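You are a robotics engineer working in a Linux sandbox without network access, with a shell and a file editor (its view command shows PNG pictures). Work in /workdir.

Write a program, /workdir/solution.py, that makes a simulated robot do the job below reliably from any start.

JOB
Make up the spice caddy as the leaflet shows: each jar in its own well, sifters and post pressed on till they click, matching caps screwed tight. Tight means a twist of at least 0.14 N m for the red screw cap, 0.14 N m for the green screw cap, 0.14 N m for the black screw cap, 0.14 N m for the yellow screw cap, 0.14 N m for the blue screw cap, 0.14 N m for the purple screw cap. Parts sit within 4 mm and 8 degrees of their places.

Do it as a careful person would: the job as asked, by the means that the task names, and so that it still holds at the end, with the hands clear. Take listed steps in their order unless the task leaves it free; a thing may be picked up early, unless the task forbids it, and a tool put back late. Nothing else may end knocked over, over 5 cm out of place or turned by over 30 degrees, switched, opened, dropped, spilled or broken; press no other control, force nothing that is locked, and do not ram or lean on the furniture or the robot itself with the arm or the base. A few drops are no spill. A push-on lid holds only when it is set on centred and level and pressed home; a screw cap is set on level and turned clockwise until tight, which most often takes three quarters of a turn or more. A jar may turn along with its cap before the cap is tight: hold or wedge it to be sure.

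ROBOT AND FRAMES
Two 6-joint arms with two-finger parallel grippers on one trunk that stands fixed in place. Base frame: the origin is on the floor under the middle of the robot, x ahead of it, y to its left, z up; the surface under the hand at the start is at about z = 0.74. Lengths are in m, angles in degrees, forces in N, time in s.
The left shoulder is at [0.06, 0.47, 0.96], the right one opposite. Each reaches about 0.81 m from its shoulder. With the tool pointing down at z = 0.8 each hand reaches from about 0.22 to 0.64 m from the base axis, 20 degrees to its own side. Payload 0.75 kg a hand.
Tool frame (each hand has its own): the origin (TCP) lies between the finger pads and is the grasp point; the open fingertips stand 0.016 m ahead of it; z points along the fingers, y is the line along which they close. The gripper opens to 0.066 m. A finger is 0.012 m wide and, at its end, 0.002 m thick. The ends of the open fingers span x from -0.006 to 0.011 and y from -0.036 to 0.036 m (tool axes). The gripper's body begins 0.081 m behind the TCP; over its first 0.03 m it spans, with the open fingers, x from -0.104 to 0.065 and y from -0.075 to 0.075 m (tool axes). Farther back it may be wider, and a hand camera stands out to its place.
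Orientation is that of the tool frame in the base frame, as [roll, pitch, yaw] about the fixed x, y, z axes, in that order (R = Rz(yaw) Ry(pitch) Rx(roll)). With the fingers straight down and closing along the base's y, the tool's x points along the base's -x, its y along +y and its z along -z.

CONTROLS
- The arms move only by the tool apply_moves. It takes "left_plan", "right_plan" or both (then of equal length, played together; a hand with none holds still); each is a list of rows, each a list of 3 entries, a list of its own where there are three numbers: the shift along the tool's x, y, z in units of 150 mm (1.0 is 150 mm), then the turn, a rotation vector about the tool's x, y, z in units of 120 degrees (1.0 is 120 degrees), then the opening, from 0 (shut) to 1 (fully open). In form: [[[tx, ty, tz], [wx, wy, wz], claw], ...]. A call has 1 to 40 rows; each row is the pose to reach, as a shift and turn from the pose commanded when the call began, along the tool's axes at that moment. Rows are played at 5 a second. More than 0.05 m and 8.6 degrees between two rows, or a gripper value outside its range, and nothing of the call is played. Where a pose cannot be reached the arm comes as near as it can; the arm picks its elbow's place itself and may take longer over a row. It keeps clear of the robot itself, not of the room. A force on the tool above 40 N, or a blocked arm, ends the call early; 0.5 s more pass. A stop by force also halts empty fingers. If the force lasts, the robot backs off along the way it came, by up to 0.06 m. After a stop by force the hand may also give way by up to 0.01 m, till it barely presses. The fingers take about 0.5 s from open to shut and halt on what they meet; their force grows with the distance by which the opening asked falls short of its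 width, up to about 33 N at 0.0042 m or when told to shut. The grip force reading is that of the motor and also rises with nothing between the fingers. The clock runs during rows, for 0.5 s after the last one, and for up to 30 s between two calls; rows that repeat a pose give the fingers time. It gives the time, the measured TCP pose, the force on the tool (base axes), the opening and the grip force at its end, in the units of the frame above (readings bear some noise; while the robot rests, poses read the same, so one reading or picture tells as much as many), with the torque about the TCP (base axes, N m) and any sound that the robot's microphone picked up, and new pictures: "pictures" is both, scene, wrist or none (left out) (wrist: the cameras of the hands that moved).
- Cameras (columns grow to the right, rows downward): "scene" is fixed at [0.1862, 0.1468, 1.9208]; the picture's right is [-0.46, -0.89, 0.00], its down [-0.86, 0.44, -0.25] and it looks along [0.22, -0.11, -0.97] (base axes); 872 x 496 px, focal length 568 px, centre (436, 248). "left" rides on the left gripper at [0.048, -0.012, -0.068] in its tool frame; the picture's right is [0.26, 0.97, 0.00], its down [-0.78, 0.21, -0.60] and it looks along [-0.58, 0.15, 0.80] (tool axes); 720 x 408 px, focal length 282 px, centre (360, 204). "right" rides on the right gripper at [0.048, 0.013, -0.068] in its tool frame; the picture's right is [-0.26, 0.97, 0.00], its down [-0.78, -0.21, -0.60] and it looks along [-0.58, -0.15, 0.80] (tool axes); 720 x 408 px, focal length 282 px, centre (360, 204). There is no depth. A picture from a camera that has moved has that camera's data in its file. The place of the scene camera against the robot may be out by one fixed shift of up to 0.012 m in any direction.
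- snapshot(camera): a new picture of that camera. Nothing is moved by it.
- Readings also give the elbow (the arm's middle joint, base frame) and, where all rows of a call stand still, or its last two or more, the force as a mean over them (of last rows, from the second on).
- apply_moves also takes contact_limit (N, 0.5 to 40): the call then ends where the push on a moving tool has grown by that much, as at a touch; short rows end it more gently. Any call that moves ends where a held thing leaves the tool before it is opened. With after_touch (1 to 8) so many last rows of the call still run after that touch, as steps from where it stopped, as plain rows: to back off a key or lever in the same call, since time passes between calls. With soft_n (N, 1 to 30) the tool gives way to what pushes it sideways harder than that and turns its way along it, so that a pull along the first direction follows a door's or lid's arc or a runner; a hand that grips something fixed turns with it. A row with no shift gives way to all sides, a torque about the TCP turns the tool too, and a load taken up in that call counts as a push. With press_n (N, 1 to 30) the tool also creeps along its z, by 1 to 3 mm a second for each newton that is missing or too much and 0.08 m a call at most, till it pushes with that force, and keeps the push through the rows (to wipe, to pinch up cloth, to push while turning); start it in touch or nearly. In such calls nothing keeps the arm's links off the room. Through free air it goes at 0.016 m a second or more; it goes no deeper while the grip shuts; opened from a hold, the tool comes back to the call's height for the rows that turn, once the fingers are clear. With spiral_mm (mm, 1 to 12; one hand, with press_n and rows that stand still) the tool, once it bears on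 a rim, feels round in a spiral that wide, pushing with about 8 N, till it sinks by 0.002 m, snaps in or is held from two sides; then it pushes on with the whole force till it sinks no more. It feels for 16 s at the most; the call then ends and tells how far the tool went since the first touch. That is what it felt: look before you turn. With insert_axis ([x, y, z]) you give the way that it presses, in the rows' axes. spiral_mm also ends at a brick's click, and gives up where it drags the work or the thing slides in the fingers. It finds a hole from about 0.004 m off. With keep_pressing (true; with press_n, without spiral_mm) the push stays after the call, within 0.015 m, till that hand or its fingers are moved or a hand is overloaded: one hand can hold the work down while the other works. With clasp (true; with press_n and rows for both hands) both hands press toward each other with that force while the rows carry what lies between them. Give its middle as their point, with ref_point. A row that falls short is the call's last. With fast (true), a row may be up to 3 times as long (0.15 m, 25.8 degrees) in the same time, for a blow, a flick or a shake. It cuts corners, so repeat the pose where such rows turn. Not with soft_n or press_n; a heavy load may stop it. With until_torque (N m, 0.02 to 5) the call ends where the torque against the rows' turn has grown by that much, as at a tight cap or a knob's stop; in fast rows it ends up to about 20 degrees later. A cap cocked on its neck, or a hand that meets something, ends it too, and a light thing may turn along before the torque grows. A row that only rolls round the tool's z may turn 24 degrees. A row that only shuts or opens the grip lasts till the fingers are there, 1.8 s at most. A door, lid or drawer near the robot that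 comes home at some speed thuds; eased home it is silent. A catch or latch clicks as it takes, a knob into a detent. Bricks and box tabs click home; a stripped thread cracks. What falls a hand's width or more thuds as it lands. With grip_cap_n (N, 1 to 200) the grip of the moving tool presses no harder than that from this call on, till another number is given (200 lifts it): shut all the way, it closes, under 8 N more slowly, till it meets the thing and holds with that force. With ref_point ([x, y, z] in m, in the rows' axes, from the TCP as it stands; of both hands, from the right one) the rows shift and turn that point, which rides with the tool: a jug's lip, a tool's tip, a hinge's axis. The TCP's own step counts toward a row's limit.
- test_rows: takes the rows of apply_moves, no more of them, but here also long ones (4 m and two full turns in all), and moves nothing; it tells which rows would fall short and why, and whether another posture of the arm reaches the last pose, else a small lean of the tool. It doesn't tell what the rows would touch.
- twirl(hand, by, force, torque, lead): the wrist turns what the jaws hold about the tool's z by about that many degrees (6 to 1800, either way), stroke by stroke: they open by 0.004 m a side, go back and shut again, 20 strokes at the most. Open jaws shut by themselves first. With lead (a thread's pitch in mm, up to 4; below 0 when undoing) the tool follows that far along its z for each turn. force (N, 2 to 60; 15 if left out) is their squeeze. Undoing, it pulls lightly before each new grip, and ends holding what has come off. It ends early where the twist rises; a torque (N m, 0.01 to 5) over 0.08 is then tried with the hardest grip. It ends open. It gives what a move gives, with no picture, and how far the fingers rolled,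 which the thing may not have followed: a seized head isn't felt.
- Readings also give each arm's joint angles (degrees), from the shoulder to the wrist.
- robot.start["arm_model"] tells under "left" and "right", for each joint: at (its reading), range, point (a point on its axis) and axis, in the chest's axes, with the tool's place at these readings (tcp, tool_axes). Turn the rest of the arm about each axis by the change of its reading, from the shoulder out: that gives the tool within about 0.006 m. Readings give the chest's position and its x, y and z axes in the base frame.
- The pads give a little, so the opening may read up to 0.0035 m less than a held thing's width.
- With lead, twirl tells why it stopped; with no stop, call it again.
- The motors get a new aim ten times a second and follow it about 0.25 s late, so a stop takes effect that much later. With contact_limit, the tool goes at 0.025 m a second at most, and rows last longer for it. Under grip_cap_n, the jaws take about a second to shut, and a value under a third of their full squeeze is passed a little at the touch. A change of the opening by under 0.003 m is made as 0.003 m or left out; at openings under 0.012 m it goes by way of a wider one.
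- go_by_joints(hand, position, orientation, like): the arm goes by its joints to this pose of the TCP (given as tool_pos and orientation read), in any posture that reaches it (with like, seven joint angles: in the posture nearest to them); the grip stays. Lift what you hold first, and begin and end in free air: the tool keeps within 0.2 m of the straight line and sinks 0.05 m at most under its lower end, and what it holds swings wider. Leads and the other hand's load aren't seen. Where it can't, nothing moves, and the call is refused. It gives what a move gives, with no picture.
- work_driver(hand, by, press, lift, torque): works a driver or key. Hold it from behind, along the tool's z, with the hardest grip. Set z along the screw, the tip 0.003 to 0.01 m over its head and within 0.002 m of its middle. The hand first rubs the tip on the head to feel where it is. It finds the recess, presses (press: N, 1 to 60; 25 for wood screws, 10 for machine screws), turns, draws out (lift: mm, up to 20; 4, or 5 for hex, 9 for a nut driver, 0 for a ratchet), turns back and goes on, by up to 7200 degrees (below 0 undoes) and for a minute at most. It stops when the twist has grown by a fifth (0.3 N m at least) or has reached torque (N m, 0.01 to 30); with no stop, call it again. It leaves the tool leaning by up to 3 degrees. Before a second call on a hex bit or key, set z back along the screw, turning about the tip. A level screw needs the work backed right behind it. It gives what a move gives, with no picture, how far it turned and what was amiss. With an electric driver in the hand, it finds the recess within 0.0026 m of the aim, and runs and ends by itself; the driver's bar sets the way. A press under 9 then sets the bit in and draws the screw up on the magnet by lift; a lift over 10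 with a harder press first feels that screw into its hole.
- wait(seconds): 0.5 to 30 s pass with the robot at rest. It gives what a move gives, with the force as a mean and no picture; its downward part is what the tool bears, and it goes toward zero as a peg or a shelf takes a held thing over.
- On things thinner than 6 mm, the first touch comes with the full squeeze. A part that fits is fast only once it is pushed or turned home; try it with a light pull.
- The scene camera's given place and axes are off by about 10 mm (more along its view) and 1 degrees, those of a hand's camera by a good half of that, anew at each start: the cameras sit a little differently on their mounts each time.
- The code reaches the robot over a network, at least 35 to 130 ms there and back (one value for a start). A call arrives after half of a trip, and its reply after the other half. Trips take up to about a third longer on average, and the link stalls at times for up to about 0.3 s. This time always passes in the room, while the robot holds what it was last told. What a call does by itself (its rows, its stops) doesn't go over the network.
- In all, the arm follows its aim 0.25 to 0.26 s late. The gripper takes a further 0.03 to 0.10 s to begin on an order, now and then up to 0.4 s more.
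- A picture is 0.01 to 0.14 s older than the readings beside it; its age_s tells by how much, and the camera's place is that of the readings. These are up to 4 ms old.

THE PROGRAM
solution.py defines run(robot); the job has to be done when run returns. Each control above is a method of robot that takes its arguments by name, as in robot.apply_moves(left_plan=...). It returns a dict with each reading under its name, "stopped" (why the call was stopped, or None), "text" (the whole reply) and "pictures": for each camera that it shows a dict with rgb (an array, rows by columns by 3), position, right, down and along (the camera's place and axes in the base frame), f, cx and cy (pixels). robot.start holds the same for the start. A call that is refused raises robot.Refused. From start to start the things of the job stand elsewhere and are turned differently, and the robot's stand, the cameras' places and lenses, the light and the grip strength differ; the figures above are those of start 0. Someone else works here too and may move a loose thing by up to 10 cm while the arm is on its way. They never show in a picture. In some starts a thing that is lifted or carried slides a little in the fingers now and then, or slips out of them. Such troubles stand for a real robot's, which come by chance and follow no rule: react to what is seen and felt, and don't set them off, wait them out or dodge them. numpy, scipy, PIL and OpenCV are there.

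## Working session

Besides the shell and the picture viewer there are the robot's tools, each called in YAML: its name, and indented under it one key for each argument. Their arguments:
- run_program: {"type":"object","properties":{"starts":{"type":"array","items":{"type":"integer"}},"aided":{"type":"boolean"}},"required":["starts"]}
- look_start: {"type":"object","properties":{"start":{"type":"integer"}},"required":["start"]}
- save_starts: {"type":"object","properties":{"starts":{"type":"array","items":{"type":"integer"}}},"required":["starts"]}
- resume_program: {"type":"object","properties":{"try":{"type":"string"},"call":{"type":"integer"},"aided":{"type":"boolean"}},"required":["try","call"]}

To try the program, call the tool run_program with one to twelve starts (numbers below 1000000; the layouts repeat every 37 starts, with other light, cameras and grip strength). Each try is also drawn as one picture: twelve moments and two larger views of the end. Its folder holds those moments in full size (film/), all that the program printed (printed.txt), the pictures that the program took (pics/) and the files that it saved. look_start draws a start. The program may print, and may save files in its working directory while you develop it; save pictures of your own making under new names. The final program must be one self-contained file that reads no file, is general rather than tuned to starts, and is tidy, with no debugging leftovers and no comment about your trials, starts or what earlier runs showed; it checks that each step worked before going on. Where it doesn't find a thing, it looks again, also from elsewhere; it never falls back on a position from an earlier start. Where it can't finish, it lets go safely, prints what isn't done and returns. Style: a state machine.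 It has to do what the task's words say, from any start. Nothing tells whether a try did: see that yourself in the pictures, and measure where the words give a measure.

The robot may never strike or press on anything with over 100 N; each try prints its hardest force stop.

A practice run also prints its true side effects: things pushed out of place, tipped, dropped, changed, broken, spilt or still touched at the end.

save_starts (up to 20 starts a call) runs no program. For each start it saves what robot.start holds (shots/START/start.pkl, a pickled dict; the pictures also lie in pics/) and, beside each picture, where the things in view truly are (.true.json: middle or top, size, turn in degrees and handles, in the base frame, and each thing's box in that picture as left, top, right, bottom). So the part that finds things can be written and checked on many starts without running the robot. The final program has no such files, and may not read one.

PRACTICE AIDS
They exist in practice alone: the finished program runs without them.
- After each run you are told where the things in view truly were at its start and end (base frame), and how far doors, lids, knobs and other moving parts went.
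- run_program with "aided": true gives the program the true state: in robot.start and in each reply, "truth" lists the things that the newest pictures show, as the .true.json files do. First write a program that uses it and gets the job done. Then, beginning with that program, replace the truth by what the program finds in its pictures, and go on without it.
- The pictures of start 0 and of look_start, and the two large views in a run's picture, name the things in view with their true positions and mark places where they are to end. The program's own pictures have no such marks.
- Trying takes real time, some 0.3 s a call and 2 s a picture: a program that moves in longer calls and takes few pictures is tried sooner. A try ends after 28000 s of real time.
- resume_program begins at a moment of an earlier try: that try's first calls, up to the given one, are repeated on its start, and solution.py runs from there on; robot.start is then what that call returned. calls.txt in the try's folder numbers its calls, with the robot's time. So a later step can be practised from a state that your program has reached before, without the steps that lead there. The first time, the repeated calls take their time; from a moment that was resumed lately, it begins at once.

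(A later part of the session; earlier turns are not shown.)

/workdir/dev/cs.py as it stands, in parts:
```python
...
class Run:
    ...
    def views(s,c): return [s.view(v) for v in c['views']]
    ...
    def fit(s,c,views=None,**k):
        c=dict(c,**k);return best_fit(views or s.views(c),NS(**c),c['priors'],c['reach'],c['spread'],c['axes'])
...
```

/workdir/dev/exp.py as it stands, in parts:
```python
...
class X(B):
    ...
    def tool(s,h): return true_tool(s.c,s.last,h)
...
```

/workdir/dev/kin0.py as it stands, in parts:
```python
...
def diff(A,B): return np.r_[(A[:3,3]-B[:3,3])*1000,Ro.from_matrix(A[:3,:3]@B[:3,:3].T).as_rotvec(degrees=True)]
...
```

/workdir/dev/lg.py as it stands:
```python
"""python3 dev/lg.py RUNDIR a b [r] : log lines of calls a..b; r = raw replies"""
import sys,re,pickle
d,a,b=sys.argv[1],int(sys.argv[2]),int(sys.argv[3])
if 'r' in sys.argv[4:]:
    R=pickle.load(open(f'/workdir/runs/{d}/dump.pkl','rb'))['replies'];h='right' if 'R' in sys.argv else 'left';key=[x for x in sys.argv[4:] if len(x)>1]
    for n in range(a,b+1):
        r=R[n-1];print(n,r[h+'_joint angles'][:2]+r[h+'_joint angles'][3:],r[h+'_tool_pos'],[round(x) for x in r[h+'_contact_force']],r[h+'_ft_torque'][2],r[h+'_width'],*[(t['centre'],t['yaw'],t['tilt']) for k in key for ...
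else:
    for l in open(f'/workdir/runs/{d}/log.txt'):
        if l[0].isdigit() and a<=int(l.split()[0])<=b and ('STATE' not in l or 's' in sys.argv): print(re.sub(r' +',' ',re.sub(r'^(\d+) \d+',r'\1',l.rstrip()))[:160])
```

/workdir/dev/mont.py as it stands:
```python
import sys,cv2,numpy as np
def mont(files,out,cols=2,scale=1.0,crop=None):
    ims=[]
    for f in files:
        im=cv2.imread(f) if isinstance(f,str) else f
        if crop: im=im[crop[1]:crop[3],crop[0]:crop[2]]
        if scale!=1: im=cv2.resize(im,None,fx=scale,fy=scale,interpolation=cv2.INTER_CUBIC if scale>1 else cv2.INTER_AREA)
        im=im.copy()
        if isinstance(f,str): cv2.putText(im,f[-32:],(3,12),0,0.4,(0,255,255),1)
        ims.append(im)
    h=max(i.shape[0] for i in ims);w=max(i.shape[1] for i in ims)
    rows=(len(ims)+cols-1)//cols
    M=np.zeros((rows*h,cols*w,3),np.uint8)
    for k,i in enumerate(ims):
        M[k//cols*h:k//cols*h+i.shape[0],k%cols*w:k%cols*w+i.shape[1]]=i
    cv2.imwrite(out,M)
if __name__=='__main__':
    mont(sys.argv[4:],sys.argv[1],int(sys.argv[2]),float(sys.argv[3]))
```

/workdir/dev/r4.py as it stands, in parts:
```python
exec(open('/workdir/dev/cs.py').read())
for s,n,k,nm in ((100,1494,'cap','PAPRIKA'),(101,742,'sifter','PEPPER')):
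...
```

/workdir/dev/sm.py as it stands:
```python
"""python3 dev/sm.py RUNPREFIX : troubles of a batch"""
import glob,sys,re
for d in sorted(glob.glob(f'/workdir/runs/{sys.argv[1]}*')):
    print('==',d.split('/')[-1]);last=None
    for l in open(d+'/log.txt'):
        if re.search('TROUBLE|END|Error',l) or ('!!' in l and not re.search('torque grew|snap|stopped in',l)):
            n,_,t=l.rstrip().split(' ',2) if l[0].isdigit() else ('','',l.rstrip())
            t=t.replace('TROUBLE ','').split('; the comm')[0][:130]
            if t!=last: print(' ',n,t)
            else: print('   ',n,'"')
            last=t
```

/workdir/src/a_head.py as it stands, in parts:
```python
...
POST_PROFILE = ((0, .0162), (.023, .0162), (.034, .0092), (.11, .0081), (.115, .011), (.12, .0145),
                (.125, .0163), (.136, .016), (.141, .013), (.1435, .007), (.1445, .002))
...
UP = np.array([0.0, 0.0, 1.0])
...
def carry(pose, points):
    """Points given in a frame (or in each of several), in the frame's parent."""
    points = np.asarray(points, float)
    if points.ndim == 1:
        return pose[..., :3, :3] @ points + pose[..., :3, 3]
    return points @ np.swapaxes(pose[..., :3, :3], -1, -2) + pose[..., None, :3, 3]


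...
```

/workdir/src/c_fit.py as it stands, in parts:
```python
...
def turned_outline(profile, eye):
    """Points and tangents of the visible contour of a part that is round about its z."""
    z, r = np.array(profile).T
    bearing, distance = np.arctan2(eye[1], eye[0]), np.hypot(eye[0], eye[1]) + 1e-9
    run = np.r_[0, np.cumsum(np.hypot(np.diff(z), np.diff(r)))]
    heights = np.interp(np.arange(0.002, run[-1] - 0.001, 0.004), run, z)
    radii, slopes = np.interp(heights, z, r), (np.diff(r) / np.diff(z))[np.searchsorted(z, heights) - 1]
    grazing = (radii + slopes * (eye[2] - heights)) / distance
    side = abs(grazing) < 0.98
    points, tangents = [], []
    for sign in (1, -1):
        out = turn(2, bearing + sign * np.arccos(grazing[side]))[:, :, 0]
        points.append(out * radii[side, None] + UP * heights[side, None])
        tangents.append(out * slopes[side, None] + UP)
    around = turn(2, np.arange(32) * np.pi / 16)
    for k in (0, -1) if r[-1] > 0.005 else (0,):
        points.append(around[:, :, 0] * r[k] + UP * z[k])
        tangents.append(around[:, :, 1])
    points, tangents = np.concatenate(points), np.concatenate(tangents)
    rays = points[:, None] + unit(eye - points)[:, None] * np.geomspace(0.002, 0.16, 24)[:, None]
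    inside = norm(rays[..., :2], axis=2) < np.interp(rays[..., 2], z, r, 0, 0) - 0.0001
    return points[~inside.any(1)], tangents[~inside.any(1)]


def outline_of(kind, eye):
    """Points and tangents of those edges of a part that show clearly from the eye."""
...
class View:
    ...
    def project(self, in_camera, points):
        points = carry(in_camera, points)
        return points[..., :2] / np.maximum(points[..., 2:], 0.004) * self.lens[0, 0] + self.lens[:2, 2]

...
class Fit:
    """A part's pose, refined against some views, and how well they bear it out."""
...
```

run_program:
  starts: [107,108,109,110,111,112,113,114]
  aided: true

```text
start 107: the program ran to its end; ended at 2485 s after 1763 calls; force stops 0; side effects: none; picture: runs/019_start107/film.png
truly, at the start (base frame, m): spice caddy middle [0.529, 0.056, 0.769], turned -80.0 degrees; square paprika jar middle [0.358, 0.365, 0.802], turned 9.0 degrees; square thyme jar middle [0.469, 0.641, 0.762], turned -98.0 degrees; square pepper jar middle [0.361, 0.613, 0.792], turned 154.0 degrees; square mustard jar middle [0.532, 0.477, 0.802], turned -96.0 degrees; square salt jar middle [0.467, 0.235, 0.762], turned 10.0 degrees; square onion jar middle [0.31, 0.226, 0.792], turned -171.0 degrees; sifter middle [0.327, 0.147, 0.746], turned -49.0 degrees; red screw cap middle [0.599, -0.383, 0.753], turned 38.0 degrees; sifter middle [0.304, -0.24, 0.756], turned -120.0 degrees; green screw cap middle [0.342, -0.131, 0.763], turned 121.0 degrees; sifter middle [0.436, -0.319, 0.756], turned 58.0 degrees; black screw cap middle [0.679, -0.323, 0.753], turned -179.0 degrees; sifter middle [0.524, -0.409, 0.746], turned 151.0 degrees; yellow screw cap middle [0.498,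 -0.315, 0.763], turned -89.0 degrees; sifter middle [0.293, 0.022, 0.746], turned 80.0 degrees
truly, at the end (base frame, m): spice caddy middle [0.447, 0.102, 0.769], turned -90.0 degrees; square paprika jar middle [0.401, 0.182, 0.802], turned 87.0 degrees; square thyme jar middle [0.401, 0.102, 0.802], turned -3.0 degrees; square pepper jar middle [0.4, 0.022, 0.802], turned 87.0 degrees; square mustard jar middle [0.493, 0.181, 0.802], turned 177.0 degrees; square salt jar middle [0.493, 0.101, 0.802], turned 87.0 degrees; square onion jar middle [0.492, 0.021, 0.802], turned 177.0 degrees; red screw cap middle [0.401, 0.182, 0.847], turned -119.0 degrees; green screw cap middle [0.401, 0.102, 0.847], turned -94.0 degrees; black screw cap middle [0.4, 0.022, 0.847], turned 57.0 degrees; yellow screw cap middle [0.493, 0.181, 0.847], turned 160.0 degrees; blue screw cap middle [0.493, 0.101, 0.847], turned -49.0 degrees; purple screw cap middle [0.492, 0.021, 0.847], turned 75.0 degrees; carrying post middle [0.447, 0.102, 0.848], turned -5.0 degrees; tea light middle [0.4, -0.567, 0.748], turned -90.0 degrees; slate board middle [0.467, 0.443, 0.745], turned -103.0 degrees
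Not done: the post (the post is nowhere to be seen)

start 108: the program ran to its end; ended at 2472 s after 1758 calls; force stops 0; side effects: none; picture: runs/019_start108/film.png
truly, at the start (base frame, m): spice caddy middle [0.445, 0.097, 0.769], turned -89.0 degrees; square paprika jar middle [0.616, 0.596, 0.762], turned 132.0 degrees; square thyme jar middle [0.301, 0.167, 0.792], turned 95.0 degrees; square pepper jar middle [0.51, 0.437, 0.802], turned -38.0 degrees; square mustard jar middle [0.44, 0.518, 0.802], turned -76.0 degrees; square salt jar middle [0.318, 0.5, 0.802], turned 76.0 degrees; square onion jar middle [0.415, 0.645, 0.762], turned -145.0 degrees; sifter middle [0.408, -0.083, 0.746], turned -175.0 degrees; red screw cap middle [0.508, -0.39, 0.753], turned -151.0 degrees; sifter middle [0.355, -0.293, 0.756], turned 175.0 degrees; green screw cap middle [0.593, -0.166, 0.758], turned -93.0 degrees; sifter middle [0.404, -0.421, 0.746], turned 59.0 degrees; black screw cap middle [0.333, -0.382, 0.753], turned 75.0 degrees; sifter middle [0.472, -0.169, 0.756], turned -91.0 degrees; yellow screw cap middle [0.446, -0.319, 0.763], turned -90.0 degrees; sifter middle [0.341, -0.167, 0.756], turned -78.0 degrees
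truly, at the end (base frame, m): spice caddy middle [0.433, 0.162, 0.769], turned -91.0 degrees; square paprika jar middle [0.389, 0.243, 0.802], turned -94.0 degrees; square thyme jar middle [0.387, 0.163, 0.802], turned 86.0 degrees; square pepper jar middle [0.385, 0.083, 0.802], turned -94.0 degrees; square mustard jar middle [0.48, 0.241, 0.802], turned 176.0 degrees; square salt jar middle [0.479, 0.161, 0.802], turned 86.0 degrees; square onion jar middle [0.477, 0.081, 0.802], turned 86.0 degrees; red screw cap middle [0.389, 0.243, 0.847], turned 46.0 degrees; green screw cap middle [0.387, 0.163, 0.847], turned -156.0 degrees; black screw cap middle [0.385, 0.083, 0.847], turned -167.0 degrees; yellow screw cap middle [0.48, 0.241, 0.847], turned -170.0 degrees; blue screw cap middle [0.479, 0.161, 0.847], turned 175.0 degrees; purple screw cap middle [0.477, 0.081, 0.847], turned -34.0 degrees; carrying post middle [0.433, 0.162, 0.847], turned 21.0 degrees; slate board middle [0.391, 0.464, 0.745], turned -83.0 degrees; tea light middle [0.35, -0.567, 0.748], turned -90.0 degrees

start 109: the program ran to its end; ended at 2192 s after 1559 calls; force stops 1, the hardest at 40 N; side effects: none; picture: runs/019_start109/film.png
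truly, at the start (base frame, m): spice caddy middle [0.505, 0.092, 0.769], turned -90.0 degrees; square paprika jar middle [0.399, 0.313, 0.802], turned -85.0 degrees; square thyme jar middle [0.594, 0.523, 0.802], turned 62.0 degrees; square pepper jar middle [0.384, 0.611, 0.762], turned -16.0 degrees; square mustard jar middle [0.515, 0.464, 0.802], turned -87.0 degrees; square salt jar middle [0.622, 0.264, 0.792], turned -38.0 degrees; square onion jar middle [0.553, 0.3, 0.802], turned -87.0 degrees; sifter middle [0.44, -0.08, 0.746], turned -11.0 degrees; sifter middle [0.595, -0.215, 0.756], turned -75.0 degrees; green screw cap middle [0.332, -0.044, 0.753], turned 35.0 degrees; sifter middle [0.313, -0.298, 0.756], turned 103.0 degrees; sifter middle [0.343, -0.149, 0.756], turned 65.0 degrees; yellow screw cap middle [0.496, -0.319, 0.763], turned -90.0 degrees; sifter middle [0.3, -0.23, 0.756], turned -159.0 degrees; blue screw cap middle [0.521, -0.153, 0.763], turned 54.0 degrees; sifter middle [0.664, -0.421, 0.746], turned -126.0 degrees
truly, at the end (base frame, m): spice caddy middle [0.426, 0.143, 0.769], turned -90.0 degrees; square paprika jar middle [0.38, 0.223, 0.802], turned 177.0 degrees; square thyme jar middle [0.38, 0.143, 0.802], turned -3.0 degrees; square pepper jar middle [0.38, 0.063, 0.802], turned -93.0 degrees; square mustard jar middle [0.472, 0.223, 0.802], turned -93.0 degrees; square salt jar middle [0.472, 0.143, 0.802], turned 177.0 degrees; square onion jar middle [0.472, 0.063, 0.802], turned -92.0 degrees; red screw cap middle [0.38, 0.223, 0.847], turned -105.0 degrees; green screw cap middle [0.38, 0.143, 0.847], turned -127.0 degrees; black screw cap middle [0.38, 0.063, 0.847], turned -21.0 degrees; yellow screw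 cap middle [0.472, 0.223, 0.847], turned 51.0 degrees; blue screw cap middle [0.472, 0.143, 0.847], turned -154.0 degrees; purple screw cap middle [0.472, 0.063, 0.847], turned -138.0 degrees; carrying post middle [0.426, 0.143, 0.847], turned -20.0 degrees; tea light middle [0.4, -0.567, 0.748], turned -90.0 degrees; slate board middle [0.457, 0.42, 0.745], turned -94.0 degrees

start 110: the program ran to its end; ended at 2207 s after 1506 calls; force stops 0; side effects: none; picture: runs/019_start110/film.png
truly, at the start (base frame, m): spice caddy middle [0.514, 0.1, 0.769], turned -99.0 degrees; square paprika jar middle [0.322, 0.148, 0.792], turned -42.0 degrees; square thyme jar middle [0.476, 0.258, 0.786], turned -7.0 degrees; square pepper jar middle [0.531, 0.257, 0.784], turned 159.0 degrees; square mustard jar middle [0.494, 0.474, 0.802], turned -81.0 degrees; square salt jar middle [0.455, 0.374, 0.802], turned -36.0 degrees; square onion jar middle [0.288, 0.609, 0.762], turned -71.0 degrees; sifter middle [0.595, -0.079, 0.746], turned 73.0 degrees; red screw cap middle [0.36, -0.191, 0.763], turned 113.0 degrees; sifter middle [0.301, -0.078, 0.746], turned 48.0 degrees; green screw cap middle [0.332, -0.403, 0.753], turned -47.0 degrees; sifter middle [0.417, -0.362, 0.754], turned 151.0 degrees; black screw cap middle [0.634, -0.233, 0.759], turned -83.0 degrees; sifter middle [0.354, 0.039, 0.746], turned 133.0 degrees; yellow screw cap middle [0.496, -0.319, 0.763], turned -90.0 degrees; sifter middle [0.743, -0.353, 0.746], turned -57.0 degrees
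truly, at the end (base frame, m): spice caddy middle [0.429, 0.147, 0.769], turned -99.0 degrees; square paprika jar middle [0.396, 0.233, 0.802], turned -12.0 degrees; square thyme jar middle [0.408, 0.317, 0.772], turned -105.0 degrees; square pepper jar middle [0.494, 0.285, 0.786], turned 124.0 degrees; square mustard jar middle [0.509, 0.496, 0.802], turned 22.0 degrees; square salt jar middle [0.475, 0.14, 0.802], turned -102.0 degrees; square onion jar middle [0.462, 0.061, 0.802], turned -12.0 degrees; red screw cap middle [0.396, 0.233, 0.847], turned -71.0 degrees; sifter middle [0.301, -0.078, 0.746], turned 48.0 degrees; green screw cap middle [0.332, -0.403, 0.753], turned -47.0 degrees; black screw cap middle [0.634, -0.233, 0.759], turned -83.0 degrees; sifter middle [0.347, 0.398, 0.756], turned 112.0 degrees; yellow screw cap middle [0.496, -0.319, 0.763], turned -90.0 degrees; sifter middle [0.743, -0.353, 0.746], turned -57.0 degrees; blue screw cap middle [0.475, 0.14, 0.847], turned 106.0 degrees; purple screw cap middle [0.462, 0.061, 0.847], turned -87.0 degrees
                                            ^^^^^^^^^^^^^^^^^^^^^^^^^^^^^^^
TimeoutError: dev limit

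start 111: the program ran to its end; ended at 2280 s after 1612 calls; force stops 1, the hardest at 42 N; side effects: none; picture: runs/019_start111/film.png
truly, at the start (base frame, m): spice caddy middle [0.503, 0.112, 0.769], turned -90.0 degrees; square paprika jar middle [0.363, 0.625, 0.762], turned 84.0 degrees; square thyme jar middle [0.312, 0.464, 0.802], turned 17.0 degrees; square pepper jar middle [0.442, 0.569, 0.792], turned 6.0 degrees; square mustard jar middle [0.488, 0.479, 0.802], turned -80.0 degrees; square salt jar middle [0.441, 0.376, 0.802], turned -108.0 degrees; square onion jar middle [0.318, 0.257, 0.792], turned -70.0 degrees; sifter middle [0.325, -0.055, 0.746], turned 95.0 degrees; red screw cap middle [0.542, -0.257, 0.763], turned 178.0 degrees; sifter middle [0.297, 0.061, 0.746], turned -105.0 degrees; green screw cap middle [0.434, -0.387, 0.753], turned -63.0 degrees; sifter middle [0.336, -0.4, 0.746], turned -151.0 degrees; black screw cap middle [0.552, -0.416, 0.753], turned -33.0 degrees; sifter middle [0.713, -0.25, 0.746], turned -161.0 degrees; yellow screw cap middle [0.496, -0.319, 0.763], turned -90.0 degrees; sifter middle [0.316, -0.163, 0.756], turned -152.0 degrees
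truly, at the end (base frame, m): spice caddy middle [0.398, 0.184, 0.769], turned -89.0 degrees; square paprika jar middle [0.351, 0.263, 0.802], turned 88.0 degrees; square thyme jar middle [0.351, 0.184, 0.803], turned -89.0 degrees; square pepper jar middle [0.353, 0.103, 0.802], turned -2.0 degrees; square mustard jar middle [0.443, 0.264, 0.802], turned 178.0 degrees; square salt jar middle [0.444, 0.184, 0.802], turned 178.0 degrees; square onion jar middle [0.445, 0.104, 0.802], turned -2.0 degrees; red screw cap middle [0.351, 0.263, 0.847], turned 57.0 degrees; green screw cap middle [0.349, 0.184, 0.848], turned 152.0 degrees; black screw cap middle [0.353, 0.103, 0.847], turned -137.0 degrees; yellow screw cap middle [0.443, 0.264, 0.847], turned -168.0 degrees; blue screw cap middle [0.444, 0.184, 0.847], turned -18.0 degrees; purple screw cap middle [0.446, 0.104, 0.847], turned 87.0 degrees; carrying post middle [0.372, 0.205, 0.855], turned -100.0 degrees; slate board middle [0.435, 0.429, 0.745], turned -87.0 degrees; tea light middle [0.4, -0.567, 0.748], turned -90.0 degrees
Not done: the post (the post is nowhere to be seen)

start 112: the program ran to its end; ended at 1877 s after 1341 calls; force stops 0; side effects: none; picture: runs/019_start112/film.png
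truly, at the start (base frame, m): spice caddy middle [0.534, 0.07, 0.769], turned -85.0 degrees; square paprika jar middle [0.703, 0.449, 0.762], turned 24.0 degrees; square thyme jar middle [0.457, 0.517, 0.802], turned 174.0 degrees; square pepper jar middle [0.368, 0.186, 0.762], turned 70.0 degrees; square mustard jar middle [0.515, 0.462, 0.802], turned -72.0 degrees; square salt jar middle [0.597, 0.257, 0.762], turned -43.0 degrees; square onion jar middle [0.341, 0.338, 0.802], turned -144.0 degrees; sifter middle [0.331, -0.114, 0.746], turned -101.0 degrees; red screw cap middle [0.655, -0.389, 0.753], turned 20.0 degrees; sifter middle [0.567, -0.117, 0.746], turned -116.0 degrees; green screw cap middle [0.315, -0.292, 0.763], turned -16.0 degrees; sifter middle [0.301, -0.387, 0.756], turned 175.0 degrees; black screw cap middle [0.653, -0.317, 0.753], turned 171.0 degrees; sifter middle [0.351, -0.502, 0.746], turned 45.0 degrees; yellow screw cap middle [0.496, -0.369, 0.763], turned -90.0 degrees; sifter middle [0.492, -0.211, 0.756], turned -67.0 degrees
truly, at the end (base frame, m): spice caddy middle [0.386, 0.123, 0.769], turned -84.0 degrees; square paprika jar middle [0.768, 0.479, 0.762], turned 31.0 degrees; square thyme jar middle [0.341, 0.118, 0.802], turned -177.0 degrees; square pepper jar middle [0.349, 0.039, 0.802], turned 3.0 degrees; square mustard jar middle [0.423, 0.208, 0.802], turned 3.0 degrees; square salt jar middle [0.432, 0.128, 0.802], turned -177.0 degrees; square onion jar middle [0.441, 0.049, 0.802], turned -176.0 degrees; red screw cap middle [0.655, -0.389, 0.753], turned 20.0 degrees; green screw cap middle [0.341, 0.118, 0.847], turned -119.0 degrees; black screw cap middle [0.349, 0.039, 0.847], turned 79.0 degrees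; yellow screw cap middle [0.423, 0.208, 0.847], turned 168.0 degrees; blue screw cap middle [0.432, 0.128, 0.847], turned 83.0 degrees; sifter middle [0.561, -0.415, 0.753], turned -114.0 degrees; purple screw cap middle [0.441, 0.049, 0.847], turned -12.0 degrees; carrying post middle [0.386, 0.123, 0.847], turned 14.0 degrees; slate board middle [0.471, 0.404, 0.745], turned -79.0 degrees
Not done: the paprika jar (there is no way to take the paprika jar)
Not done: the paprika sifter (an earlier step is open)
Not done: the paprika cap (an earlier step is open)

start 113: the program ran to its end; ended at 2486 s after 1798 calls; force stops 0; side effects: none; picture: runs/019_start113/film.png
truly, at the start (base frame, m): spice caddy middle [0.531, 0.095, 0.769], turned -94.0 degrees; square paprika jar middle [0.699, 0.424, 0.762], turned -109.0 degrees; square thyme jar middle [0.461, 0.624, 0.762], turned -48.0 degrees; square pepper jar middle [0.377, 0.474, 0.802], turned -45.0 degrees; square mustard jar middle [0.518, 0.472, 0.802], turned -94.0 degrees; square salt jar middle [0.552, 0.246, 0.786], turned 161.0 degrees; square onion jar middle [0.329, 0.259, 0.792], turned -66.0 degrees; sifter middle [0.573, -0.242, 0.756], turned 159.0 degrees; red screw cap middle [0.393, -0.32, 0.763], turned 6.0 degrees; sifter middle [0.302, 0.162, 0.746], turned 94.0 degrees; green screw cap middle [0.357, -0.05, 0.753], turned 63.0 degrees; sifter middle [0.458, -0.409, 0.746], turned 17.0 degrees; black screw cap middle [0.654, -0.355, 0.753], turned 20.0 degrees; sifter middle [0.344, -0.22, 0.756], turned 88.0 degrees; yellow screw cap middle [0.496, -0.319, 0.763], turned -90.0 degrees; sifter middle [0.574, -0.412, 0.746], turned 151.0 degrees
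truly, at the end (base frame, m): spice caddy middle [0.436, 0.17, 0.769], turned -93.0 degrees; square paprika jar middle [0.395, 0.253, 0.802], turned -96.0 degrees; square thyme jar middle [0.39, 0.173, 0.802], turned -6.0 degrees; square pepper jar middle [0.386, 0.093, 0.802], turned 84.0 degrees; square mustard jar middle [0.487, 0.247, 0.802], turned 174.0 degrees; square salt jar middle [0.482, 0.168, 0.802], turned -96.0 degrees; square onion jar middle [0.477, 0.088, 0.802], turned 84.0 degrees; red screw cap middle [0.395, 0.253, 0.847], turned -108.0 degrees; green screw cap middle [0.39, 0.173, 0.847], turned -114.0 degrees; black screw cap middle [0.386, 0.093, 0.847], turned -111.0 degrees; yellow screw cap middle [0.487, 0.247, 0.847], turned -157.0 degrees; blue screw cap middle [0.482, 0.168, 0.847], turned 79.0 degrees; purple screw cap middle [0.477, 0.088, 0.847], turned 69.0 degrees; carrying post middle [0.514, 0.206, 0.786], turned -89.0 degrees; tea light middle [0.4, -0.567, 0.748], turned -90.0 degrees; slate board middle [0.455, 0.435, 0.745], turned -101.0 degrees
Not done: the post (the post is nowhere to be seen)

start 114: the program ran to its end; ended at 2272 s after 1569 calls; force stops 0; side effects: none; picture: runs/019_start114/film.png
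truly, at the start (base frame, m): spice caddy middle [0.53, 0.084, 0.769], turned -85.0 degrees; square paprika jar middle [0.375, 0.625, 0.762], turned 2.0 degrees; square thyme jar middle [0.518, 0.286, 0.792], turned 90.0 degrees; square pepper jar middle [0.352, 0.427, 0.802], turned 50.0 degrees; square mustard jar middle [0.509, 0.495, 0.802], turned -81.0 degrees; square salt jar middle [0.417, 0.359, 0.802], turned 78.0 degrees; square onion jar middle [0.474, 0.556, 0.802], turned -92.0 degrees; sifter middle [0.412, -0.247, 0.756], turned 132.0 degrees; red screw cap middle [0.66, -0.307, 0.753], turned 96.0 degrees; sifter middle [0.332, -0.266, 0.756], turned 139.0 degrees; green screw cap middle [0.327, 0.027, 0.753], turned 86.0 degrees; sifter middle [0.57, -0.139, 0.756], turned -103.0 degrees; black screw cap middle [0.633, -0.377, 0.753], turned -50.0 degrees; sifter middle [0.351, -0.402, 0.746], turned -138.0 degrees; yellow screw cap middle [0.496, -0.319, 0.763], turned -90.0 degrees; sifter middle [0.55, -0.21, 0.756], turned 50.0 degrees
truly, at the end (base frame, m): spice caddy middle [0.442, 0.18, 0.769], turned -90.0 degrees; square paprika jar middle [0.396, 0.26, 0.802], turned 177.0 degrees; square thyme jar middle [0.396, 0.18, 0.802], turned 87.0 degrees; square pepper jar middle [0.396, 0.1, 0.802], turned -3.0 degrees; square mustard jar middle [0.488, 0.26, 0.802], turned 177.0 degrees; square salt jar middle [0.488, 0.18, 0.802], turned -3.0 degrees; square onion jar middle [0.488, 0.1, 0.802], turned -2.0 degrees; red screw cap middle [0.396, 0.26, 0.847], turned -17.0 degrees; green screw cap middle [0.396, 0.18, 0.847], turned -16.0 degrees; black screw cap middle [0.396, 0.1, 0.847], turned 102.0 degrees; yellow screw cap middle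 [0.488, 0.26, 0.847], turned 177.0 degrees; blue screw cap middle [0.488, 0.18, 0.847], turned 27.0 degrees; purple screw cap middle [0.488, 0.1, 0.847], turned -128.0 degrees; carrying post middle [0.442, 0.18, 0.847], turned -27.0 degrees; slate board middle [0.456, 0.445, 0.745], turned -88.0 degrees; tea light middle [0.4, -0.567, 0.748], turned -90.0 degrees
```

```bash
cd /workdir; python3 dev/sm.py 019
```

```text
== 019_start107
  880 onion cap the onion cap is not where it was
  1613 post the post did not click
  1661 post the post is nowhere to be seen
    1710 "
    1760 "
  1763 END real 3156 cpu 205 rss 348
== 019_start108
  257 mustard jar the mustard jar is not where it was
  282 onion jar the onion jar is not to be seen in the hand
    285 "
    288 "
  680 onion sifter the onion sifter is not where it was
  1758 END real 3123 cpu 192 rss 327
== 019_start109
  162 salt jar stopped in row 2 (left hand): the force on the tool passed its limit at 40 N (the readings are from after the stop)
  163 salt jar the arm fell short
  463 onion sifter the onion sifter is not where it was
  1559 END real 2812 cpu 140 rss 374
== 019_start110
  153 thyme jar there is no way to take the thyme jar
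    184 "
  423 onion jar stopped in row 4 (left hand): the held thing left the tool
  430 onion jar the arm fell short
  753 pepper jar there is no way to take the pepper jar
  756 thyme jar there is no way to take the thyme jar
    758 "
  760 pepper jar there is no way to take the pepper jar
    762 "
  764 thyme jar there is no way to take the thyme jar
    766 "
  768 pepper jar there is no way to take the pepper jar
    770 "
  772 thyme jar there is no way to take the thyme jar
    774 "
  776 pepper jar there is no way to take the pepper jar
  778 thyme jar there is no way to take the thyme jar
  1359 post the post did not click
  1407 post the post is nowhere to be seen
    1457 "
    1506 "
       if _tm.time() - _T0 > LIMIT or _S['n'] > STOP or _S.get('tr', 0) > 20: raise TimeoutError('dev limit')
   TimeoutError: dev limit
  1506 END real 2820 cpu 263 rss 320
== 019_start111
  1450 post stopped in row 1 (left hand): the force on the tool passed its limit at 42 N (the readings are from after the stop)
  1461 post the post did not click
  1510 post the post is nowhere to be seen
    1559 "
    1609 "
  1612 END real 2928 cpu 184 rss 321
== 019_start112
  433 paprika jar the fingers did not close on the paprika jar
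  453 paprika jar the paprika jar is not where it was
  463 paprika jar there is no way to take the paprika jar
    465 "
    467 "
    469 "
    471 "
    473 "
    475 "
  1341 END real 2389 cpu 138 rss 222
== 019_start113
  157 post stopped in row 6 (left hand): the held thing left the tool
  434 thyme jar the thyme jar is not where it was
  532 paprika jar the paprika jar is not to be seen in the hand
    535 "
    538 "
  1646 post the post did not click
  1695 post the post is nowhere to be seen
    1745 "
    1795 "
  1798 END real 3131 cpu 216 rss 324
== 019_start114
  756 thyme sifter the thyme sifter is not where it was
  1569 END real 2851 cpu 153 rss 367
```

```bash
cd /workdir; f(){ echo == $1; python3 dev/lg.py 019_start$1 $2 $3 | grep -v -E "route margin|update caddy" | cut -c1-140 | sed 's/p0.0\/0.0 //' | tail -$4; }; f 107 1560 1613 16; f 110 1300 1359 14; f 111 1400 1461 16; f 113 1580 1646 18; f 114 1500 1569 9
```

```text
== 107
1561 hold post o0.74/60 w1 [0.4445 0.4635 0.8486] t1.0 #211 slid [-0. -0.7 -0.3 3.2 -0.4 -1.4] 0.03
1570 hold post o0.72/60 w1 [0.4233 0.1529 0.9631] t1.8 #214 slid [-0.9 -1.3 -0.4 -0.4 -0.3 0.3] 0.03
1572 hold post o0.73/60 w1 [0.4224 0.1548 0.9659] t0.8 #215 slid [-0. -0.2 -0.1 0.5 -0.2 -0.5] 0.03
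1574 creep 12.9/1.7 4.5/0.7 [ 3. -2. 3.]
1580 creep 52.1/0.2 32.6/0.4 13.7/1.3 8.5/0.7 4.7/0.4 2.0/0.7 [ 2. -2. 2.]
1583 creep 6.6/1.7 6.6/2.5 6.5/2.1 [-2. 2. 14.]
1585 hold post o0.58/61 w1 [0.4219 0.1557 0.8678] t2.1 #217 slid [ 0.7 1.3 0.2 -3.5 1.7 8.8] 0.03
1591 creep -6.4/1.7 -6.6/1.6 -5.3/2.4 -4.9/2.2 -2.1/1.4 -2.0/0.6 [ 4. -5. -1.]
1593 creep 1.4/0.1 -1.2/1.1 [ 7. -6. -1.]
1596 creep 15.1/2.3 14.9/4.3 14.8/4.4 [-1. 1. 17.]
1597 press 9 [ 2.6 -2.5 18.3] 0.9315
1598 press 15 [-1.4 0.8 19.4] 0.9314
1599 press 20 [ 3.3 -3.5 26.2] 0.9306
1600 press 25 [-1.5 0.1 26.6] 0.9292
1611 creep 18.4/0.3 9.8/0.6 4.6/1.0 2.7/0.4 -0.8/0.1 [ 2. -2. 2.]
1613 TROUBLE post the post did not click
== 110
1307 hold post o0.74/60 w1 [0.4225 0.4122 0.8357] t0.7 #177 slid [ 0.1 1. -0.4 -2.3 1.1 7.3] 0.0301
1319 hold post o0.70/33 w1 [0.4288 0.1394 0.9707] t13.3 #182 slid [ -2.8 -13.2 -4. 5.4 0. -4.3] 0.0301
1321 hold post o0.69/30 w1 [0.4342 0.1655 0.9495] t5.6 #184 slid [ 3.3 4.9 0.1 10.3 -0.2 16.8] 0.0301
1323 hold post o0.67/29 w1 [0.4285 0.1502 0.9529] t2.0 #186 slid [-1.1 0.8 -4.9 -2.8 -1.5 10.4] 0.0301
1325 creep 6.5/1.0 3.8/1.2 [ 6. -7. 3.]
1337 creep 52.5/1.1 32.7/0.5 13.8/0.2 7.3/0.5 4.6/0.2 1.4/1.2 1.4/1.2 1.5/1.1 -0.5/1.7 -1.0/1.9 -1.5/2.1 -1.4/1.1 [ 0. 0. -3.]
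1339 creep 2.7/0.4 0.4/0.2 [-3. 3. 0.]
1342 creep 9.8/0.6 2.2/1.2 -1.2/1.9 [-6. 5. -1.]
1343 press 9 [ 0.8 -2. 7.6] 0.9274
1344 press 15 [ 0.3 -1.4 16.7] 0.9272
1345 press 20 [ 1.4 -3.5 23.3] 0.927
1346 press 25 [-0.9 -0.1 24.7] 0.9264
1357 creep 21.5/0.5 13.9/0.7 6.9/0.3 1.3/0.5 -1.0/0.4 [-3. 3. 1.]
1359 TROUBLE post the post did not click
== 111
1427 creep -7.2/0.9 [-1. 1. -4.]
1427 creep [-1. 1. -4.]
1433 creep 8.3/0.2 3.8/0.4 2.3/0.8 2.3/0.6 2.4/0.4 2.5/0.4 [2. 0. 8.]
1434 press 9 [-0.3 1.4 16. ] 0.9317
1435 press 15 [-1.4 1. 20.2] 0.9317
1436 press 20 [ 4.2 -3.1 30. ] 0.9317
1437 press 25 [ 2.7 -2.9 32.7] 0.9314
1445 creep 25.4/3.4 25.4/2.9 [ 2. -0. 20.]
1446 press 9 [-2.7 2.2 16.7] 0.9563
1447 press 15 [ 0.4 -0.5 23.9] 0.9563
1448 press 20 [-1. 0.8 28.2] 0.9564
1449 press 25 [ 3.7 -3.5 36. ] 0.9563
1450 !! None stopped in row 1 (left hand): the force on the tool passed its limit at 42 N (the readings are from after the stop); the comman
1450 TROUBLE post stopped in row 1 (left hand): the force on the tool passed its limit at 42 N (the readings are from after the stop); the c
1459 creep -4.6/4.9 -5.3/2.3 -5.9/0.9 [ 5. -4. -1.]
1461 TROUBLE post the post did not click
== 113
1594 creep 28.0/1.0 10.6/0.7 3.7/0.5 0.7/0.4 [1. 0. 2.]
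1595 grip 0.0305
1597 hold post o0.71/60 w1 [0.374 0.3824 0.8339] t0.2 #222 slid [-0.1 -0.2 0. -1.3 -0.3 13.2] 0.0305
1607 hold post o0.63/62 w1 [0.4464 0.1701 0.9599] t0.5 #227 slid [ 0.4 -0.7 -1. -2.5 1.8 3.5] 0.0305
1609 hold post o0.58/60 w1 [0.4424 0.1686 0.9626] t0.2 #229 slid [ 0.1 -0.3 -0. 0.8 -0. -0.5] 0.0305
1612 creep 11.8/0.5 5.6/1.5 1.6/1.1 [1. 1. 2.]
1617 creep 51.9/0.6 32.6/0.8 15.0/0.9 5.7/0.9 1.1/0.6 [ 2. -2. 3.]
1620 creep 4.3/0.4 4.1/2.3 4.0/2.2 [ 4. -3. 12.]
1622 hold post o0.59/40 w1 [0.4374 0.1693 0.87 ] t4.2 #231 slid [-0.9 -4.2 -0.4 10.9 0.3 10.2] 0.0305
1624 creep -1.3/1.3 -1.5/1.0 [-7. 4. -2.]
1627 creep 4.0/0.4 1.1/0.2 0.4/1.3 [-5. 2. -0.]
1630 creep 11.9/1.3 11.3/6.7 10.9/5.3 [ 7. -4. 16.]
1631 press 9 [ 0.2 -0.5 15.9] 0.9449
1632 press 15 [ 3.9 -2.3 18.4] 0.9405
1633 press 20 [ 5.7 -3.5 23.1] 0.9339
1634 press 25 [ 3.8 -1.4 15.1] 0.9141
1644 creep 19.7/0.6 12.3/1.3 1.7/2.3 0.6/0.9 [ 2. -1. 2.]
1646 TROUBLE post the post did not click
== 114
1550 creep 1.4/2.3 1.7/0.5 [ 5. -4. 0.]
1554 creep 6.0/0.8 6.1/2.0 6.1/2.0 5.9/0.5 [-2. 3. 11.]
1556 hold post o0.57/62 w1 [0.4507 0.1803 0.8721] t0.9 #197 slid [ 0.2 0.2 0.1 -2.1 0.7 7. ] 0.0302
1559 creep -1.3/2.0 -1.1/1.9 -1.3/1.0 [-0. 1. -0.]
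1560 creep 0.5/0.6 [-4. 5. -1.]
1563 creep 9.8/0.3 3.6/1.0 -0.8/1.9 [ 3. -2. 1.]
1564 !! snap None
1564 press 9 [ 2.1 -0.9 5.9] 0.9072 snap
1569 END real 2851 cpu 153 rss 367
```

```bash
cd /workdir; cat > dev/r3.py <<'E'
exec(open('/workdir/dev/cs.py').read())
ims=[]
def ov(v,pose,text):
    im=v.rgb[...,::-1];im=np.uint8(255*(im/255.)**.7);im=cv2.resize(im[40:330,250:510],None,fx=1.4,fy=1.4);C=inv(v.camera)@pose
    for p in (v.project(C,outline_of('post',inv(C)[:3,3])[0])-(249.5,39.5))*1.4-.5: cv2.circle(im,(round(p[0]),round(p[1])),1,(0,255,0),-1)
    cv2.putText(im,text,(3,14),0,.45,(0,255,255));return im
for s,cs in ((107,(211,215,217)),(110,(177,182)),(113,(222,229,231))):
    R=Run(f'019_start{s}')
    for i in cs:
        c=R.cases[i];v=R.views(c)[-1];ims.append(ov(v,c['pose'],f'{s} {i} {(carry(inv(v.tool)@c["pose"],UP*.13)*1e3).round()}'))
mont(ims,'v/q.png',4)
E
python3 dev/r3.py
```

```text
(no output)
```

View /workdir/v/q.png

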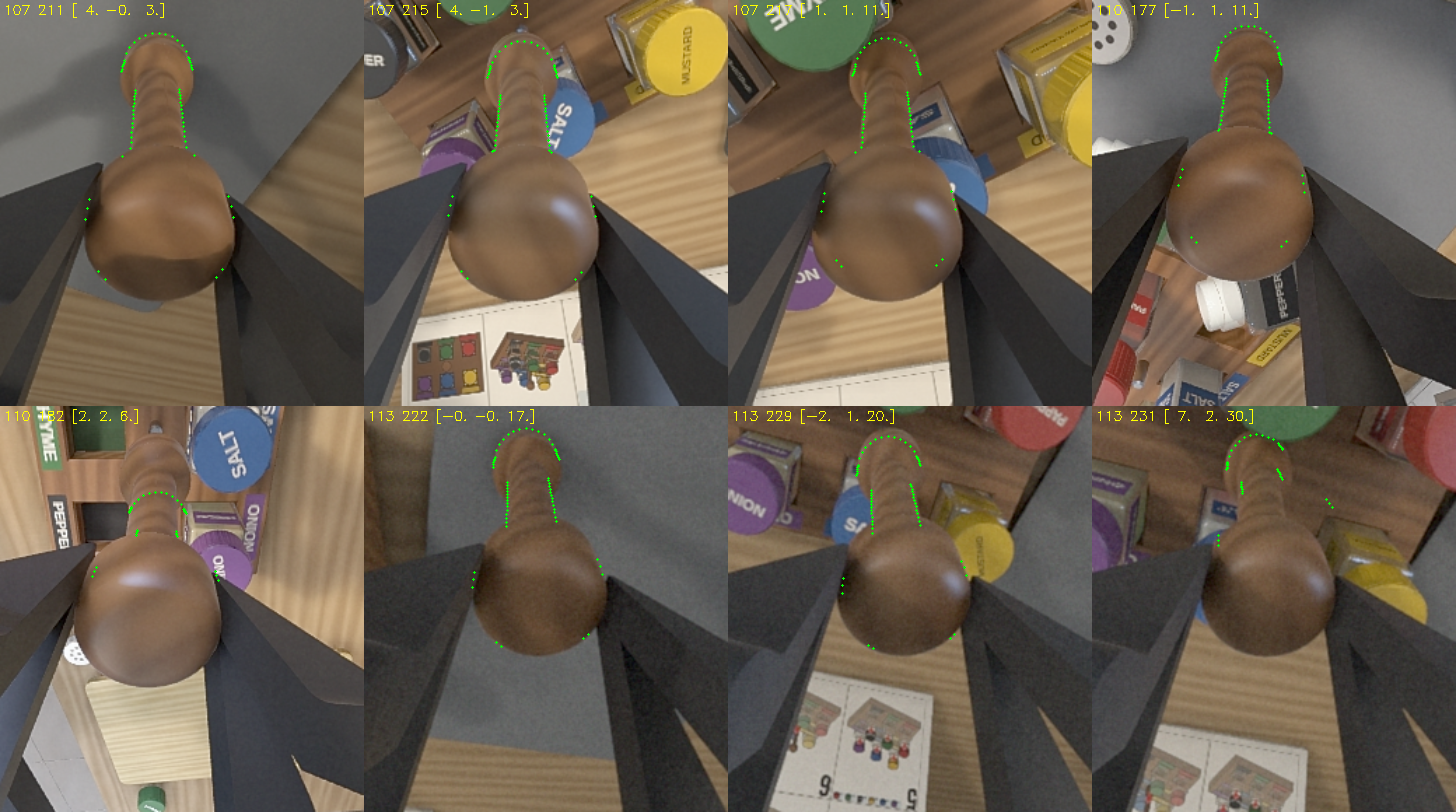

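```bash
cd /workdir; python3 - <<'E'
from dev.ed import *
sub('c','''    for k in (0, -1) if r[-1] > 0.005 else (0,):
        points.append(around[:, :, 0] * r[k] + UP * z[k])
        tangents.append(around[:, :, 1])
''','''    rings = np.zeros((32, len(z)), bool)
    rings[:, 0], rings[:, -1] = True, not domed
    facing = (around[:, :2, 0] @ eye[:2])[:, None] > r[1:] + np.diff(r) / np.diff(z) * (eye[2] - z[1:])
    rings[:, 1:-1] = np.diff(facing, axis=1) & domed
    at, k = rings.nonzero()
    points.append(around[at, :, 0] * r[k, None] + UP * z[k, None])
    tangents.append(around[at, :, 1])
''')
sub('c','''    z, r = np.array(profile).T
    bearing''','''    (z, r), domed = np.array(profile).T, profile is POST_PROFILE
    bearing''')
E
cat > dev/r3.py <<'E'
exec(open('/workdir/dev/cs.py').read())
ims=[]
def ov(v,pose,text):
    im=v.rgb[...,::-1];im=np.uint8(255*(im/255.)**.7);im=cv2.resize(im[40:300,270:490],None,fx=1.4,fy=1.4);C=inv(v.camera)@pose
    for p in (v.project(C,outline_of('post',inv(C)[:3,3])[0])-(269.5,39.5))*1.4-.5: cv2.circle(im,(round(p[0]),round(p[1])),1,(0,255,0),-1)
    cv2.putText(im,text,(3,14),0,.45,(0,255,255));return im
for s in range(107,115):
    R=Run(f'019_start{s}');H=None;k=0
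    for i,c in enumerate(R.cases):
        if c['kind']!='post' or c['axes'] is None or len(c['priors'])>1: continue
        v=R.views(c)[-1];h=inv(v.tool)@c['priors'][0]
        if H is None and h[2,2]>-.95: continue
        f=R.fit(c,[v],priors=[v.tool@(h if H is None else H)]);h=inv(v.tool)@f.pose
        o=Fit([v],'post','',v.tool@(h if H is None else H),(2,)).outline
        if H is None: H=h
        print(s,i,'knob',(carry(h,UP*.13)*1e3).round(1),'foot',(h[:3,3]*1e3).round(1),'o %.2f old %.2f n%d'%(f.outline,o,f.edges_due));k+=1
        if k<3 and s in(107,113): ims.append(ov(v,f.pose,f'{s} {i}'))
mont(ims,'v/q.png',4)
E
python3 dev/r3.py
```

```text
107 210 knob [ 3.8 -0.5  3.3] foot [  2.4  -0.3 133.3] o 0.77 old 0.78 n94
107 214 knob [ 4.  -0.9  2.9] foot [ -0.7   1.3 132.8] o 0.69 old 0.58 n93
107 215 knob [ 4.3 -1.   2.7] foot [ -0.7   1.1 132.6] o 0.64 old 0.55 n93
107 216 knob [ 3.9 -0.4  2.9] foot [  1.4  -0.3 132.9] o 0.54 old 0.56 n94
108 273 knob [ 2.1 -0.2  2.1] foot [  0.5  -1.4 132.1] o 0.81 old 0.82 n92
108 277 knob [ 2.2 -0.2  1.9] foot [ -1.7  -0.2 131.8] o 0.66 old 0.60 n89
109 211 knob [ 2.4 -0.5  3.4] foot [  1.6   2.  133.4] o 0.81 old 0.79 n89
109 214 knob [ 2.5 -0.6  3.6] foot [ -1.6   2.2 133.5] o 0.66 old 0.48 n87
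109 216 knob [ 2.7 -0.5  3.2] foot [ -1.6   2.1 133.1] o 0.58 old 0.49 n87
109 218 knob [ 2.8 -0.9  3.1] foot [  0.    1.9 133.1] o 0.67 old 0.50 n87
109 220 knob [ 2.3 -0.7  3.4] foot [  0.8   2.6 133.4] o 0.54 old 0.51 n89
110 176 knob [ 2.8 -0.3 -0.4] foot [  2.5   0.4 129.6] o 0.69 old 0.70 n92
110 181 knob [ 5.6  0.6 -3.8] foot [  1.4   0.7 126.2] o 0.42 old 0.36 n85
110 183 knob [ 4.1 -1.1 -1.9] foot [  0.5   0.9 128. ] o 0.46 old 0.39 n87
110 185 knob [ 3.6 -0.1 -1.7] foot [  1.3   0.7 128.3] o 0.53 old 0.44 n91
111 187 knob [ 1.4 -0.3  2.2] foot [ -1.5   0.8 132.2] o 0.78 old 0.81 n90
111 191 knob [ 1.8 -0.4  1.9] foot [ -2.3   2.1 131.8] o 0.62 old 0.50 n88
111 193 knob [ 2.  -0.4  1.7] foot [ -2.1   1.9 131.6] o 0.55 old 0.47 n88
111 195 knob [1.3 0.2 2.6] foot [ -1.3   4.1 132.5] o 0.52 old 0.41 n92
112 163 knob [ 1.9 -0.5  3.6] foot [  0.1   3.  133.6] o 0.73 old 0.70 n89
112 166 knob [ 2.3 -1.   3.3] foot [ -3.1   2.4 133.1] o 0.64 old 0.35 n86
112 167 knob [ 1.9 -0.4  3.9] foot [ -3.4   2.6 133.8] o 0.61 old 0.41 n85
112 168 knob [ 2.7 -1.5  3. ] foot [ -3.1   2.5 132.8] o 0.60 old 0.35 n86
112 170 knob [ 2.6 -1.2  2.8] foot [ -3.5   3.8 132.6] o 0.48 old 0.31 n87
112 172 knob [ 2.3 -0.5  3.3] foot [ -3.    2.8 133.2] o 0.58 old 0.39 n85
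113 221 knob [ 0.1 -0.6 17.2] foot [ -0.6   0.1 147.2] o 0.74 old 0.73 n95
113 226 knob [-0.4 -0.2 18. ] foot [ -4.3   0.8 147.9] o 0.59 old 0.51 n94
113 228 knob [-0.6  0.  18.3] foot [ -4.4   0.8 148.2] o 0.55 old 0.52 n94
113 230 knob [-0.4 -0.6 17.5] foot [ -3.7   2.8 147.4] o 0.50 old 0.41 n93
114 190 knob [ 2.6 -0.4  0.9] foot [ -0.1  -0.5 130.9] o 0.82 old 0.85 n96
114 192 knob [ 2.7 -0.4  1.1] foot [ -3.3   1.6 130.9] o 0.67 old 0.57 n93
114 193 knob [ 2.6 -0.3  1.1] foot [ -3.1   1.2 131. ] o 0.68 old 0.60 n94
114 194 knob [ 2.5 -0.   1.1] foot [ -0.8   0.6 131. ] o 0.50 old 0.53 n96
114 196 knob [ 2.7 -0.1  0.9] foot [ -0.8  -0.  130.9] o 0.54 old 0.49 n96
```

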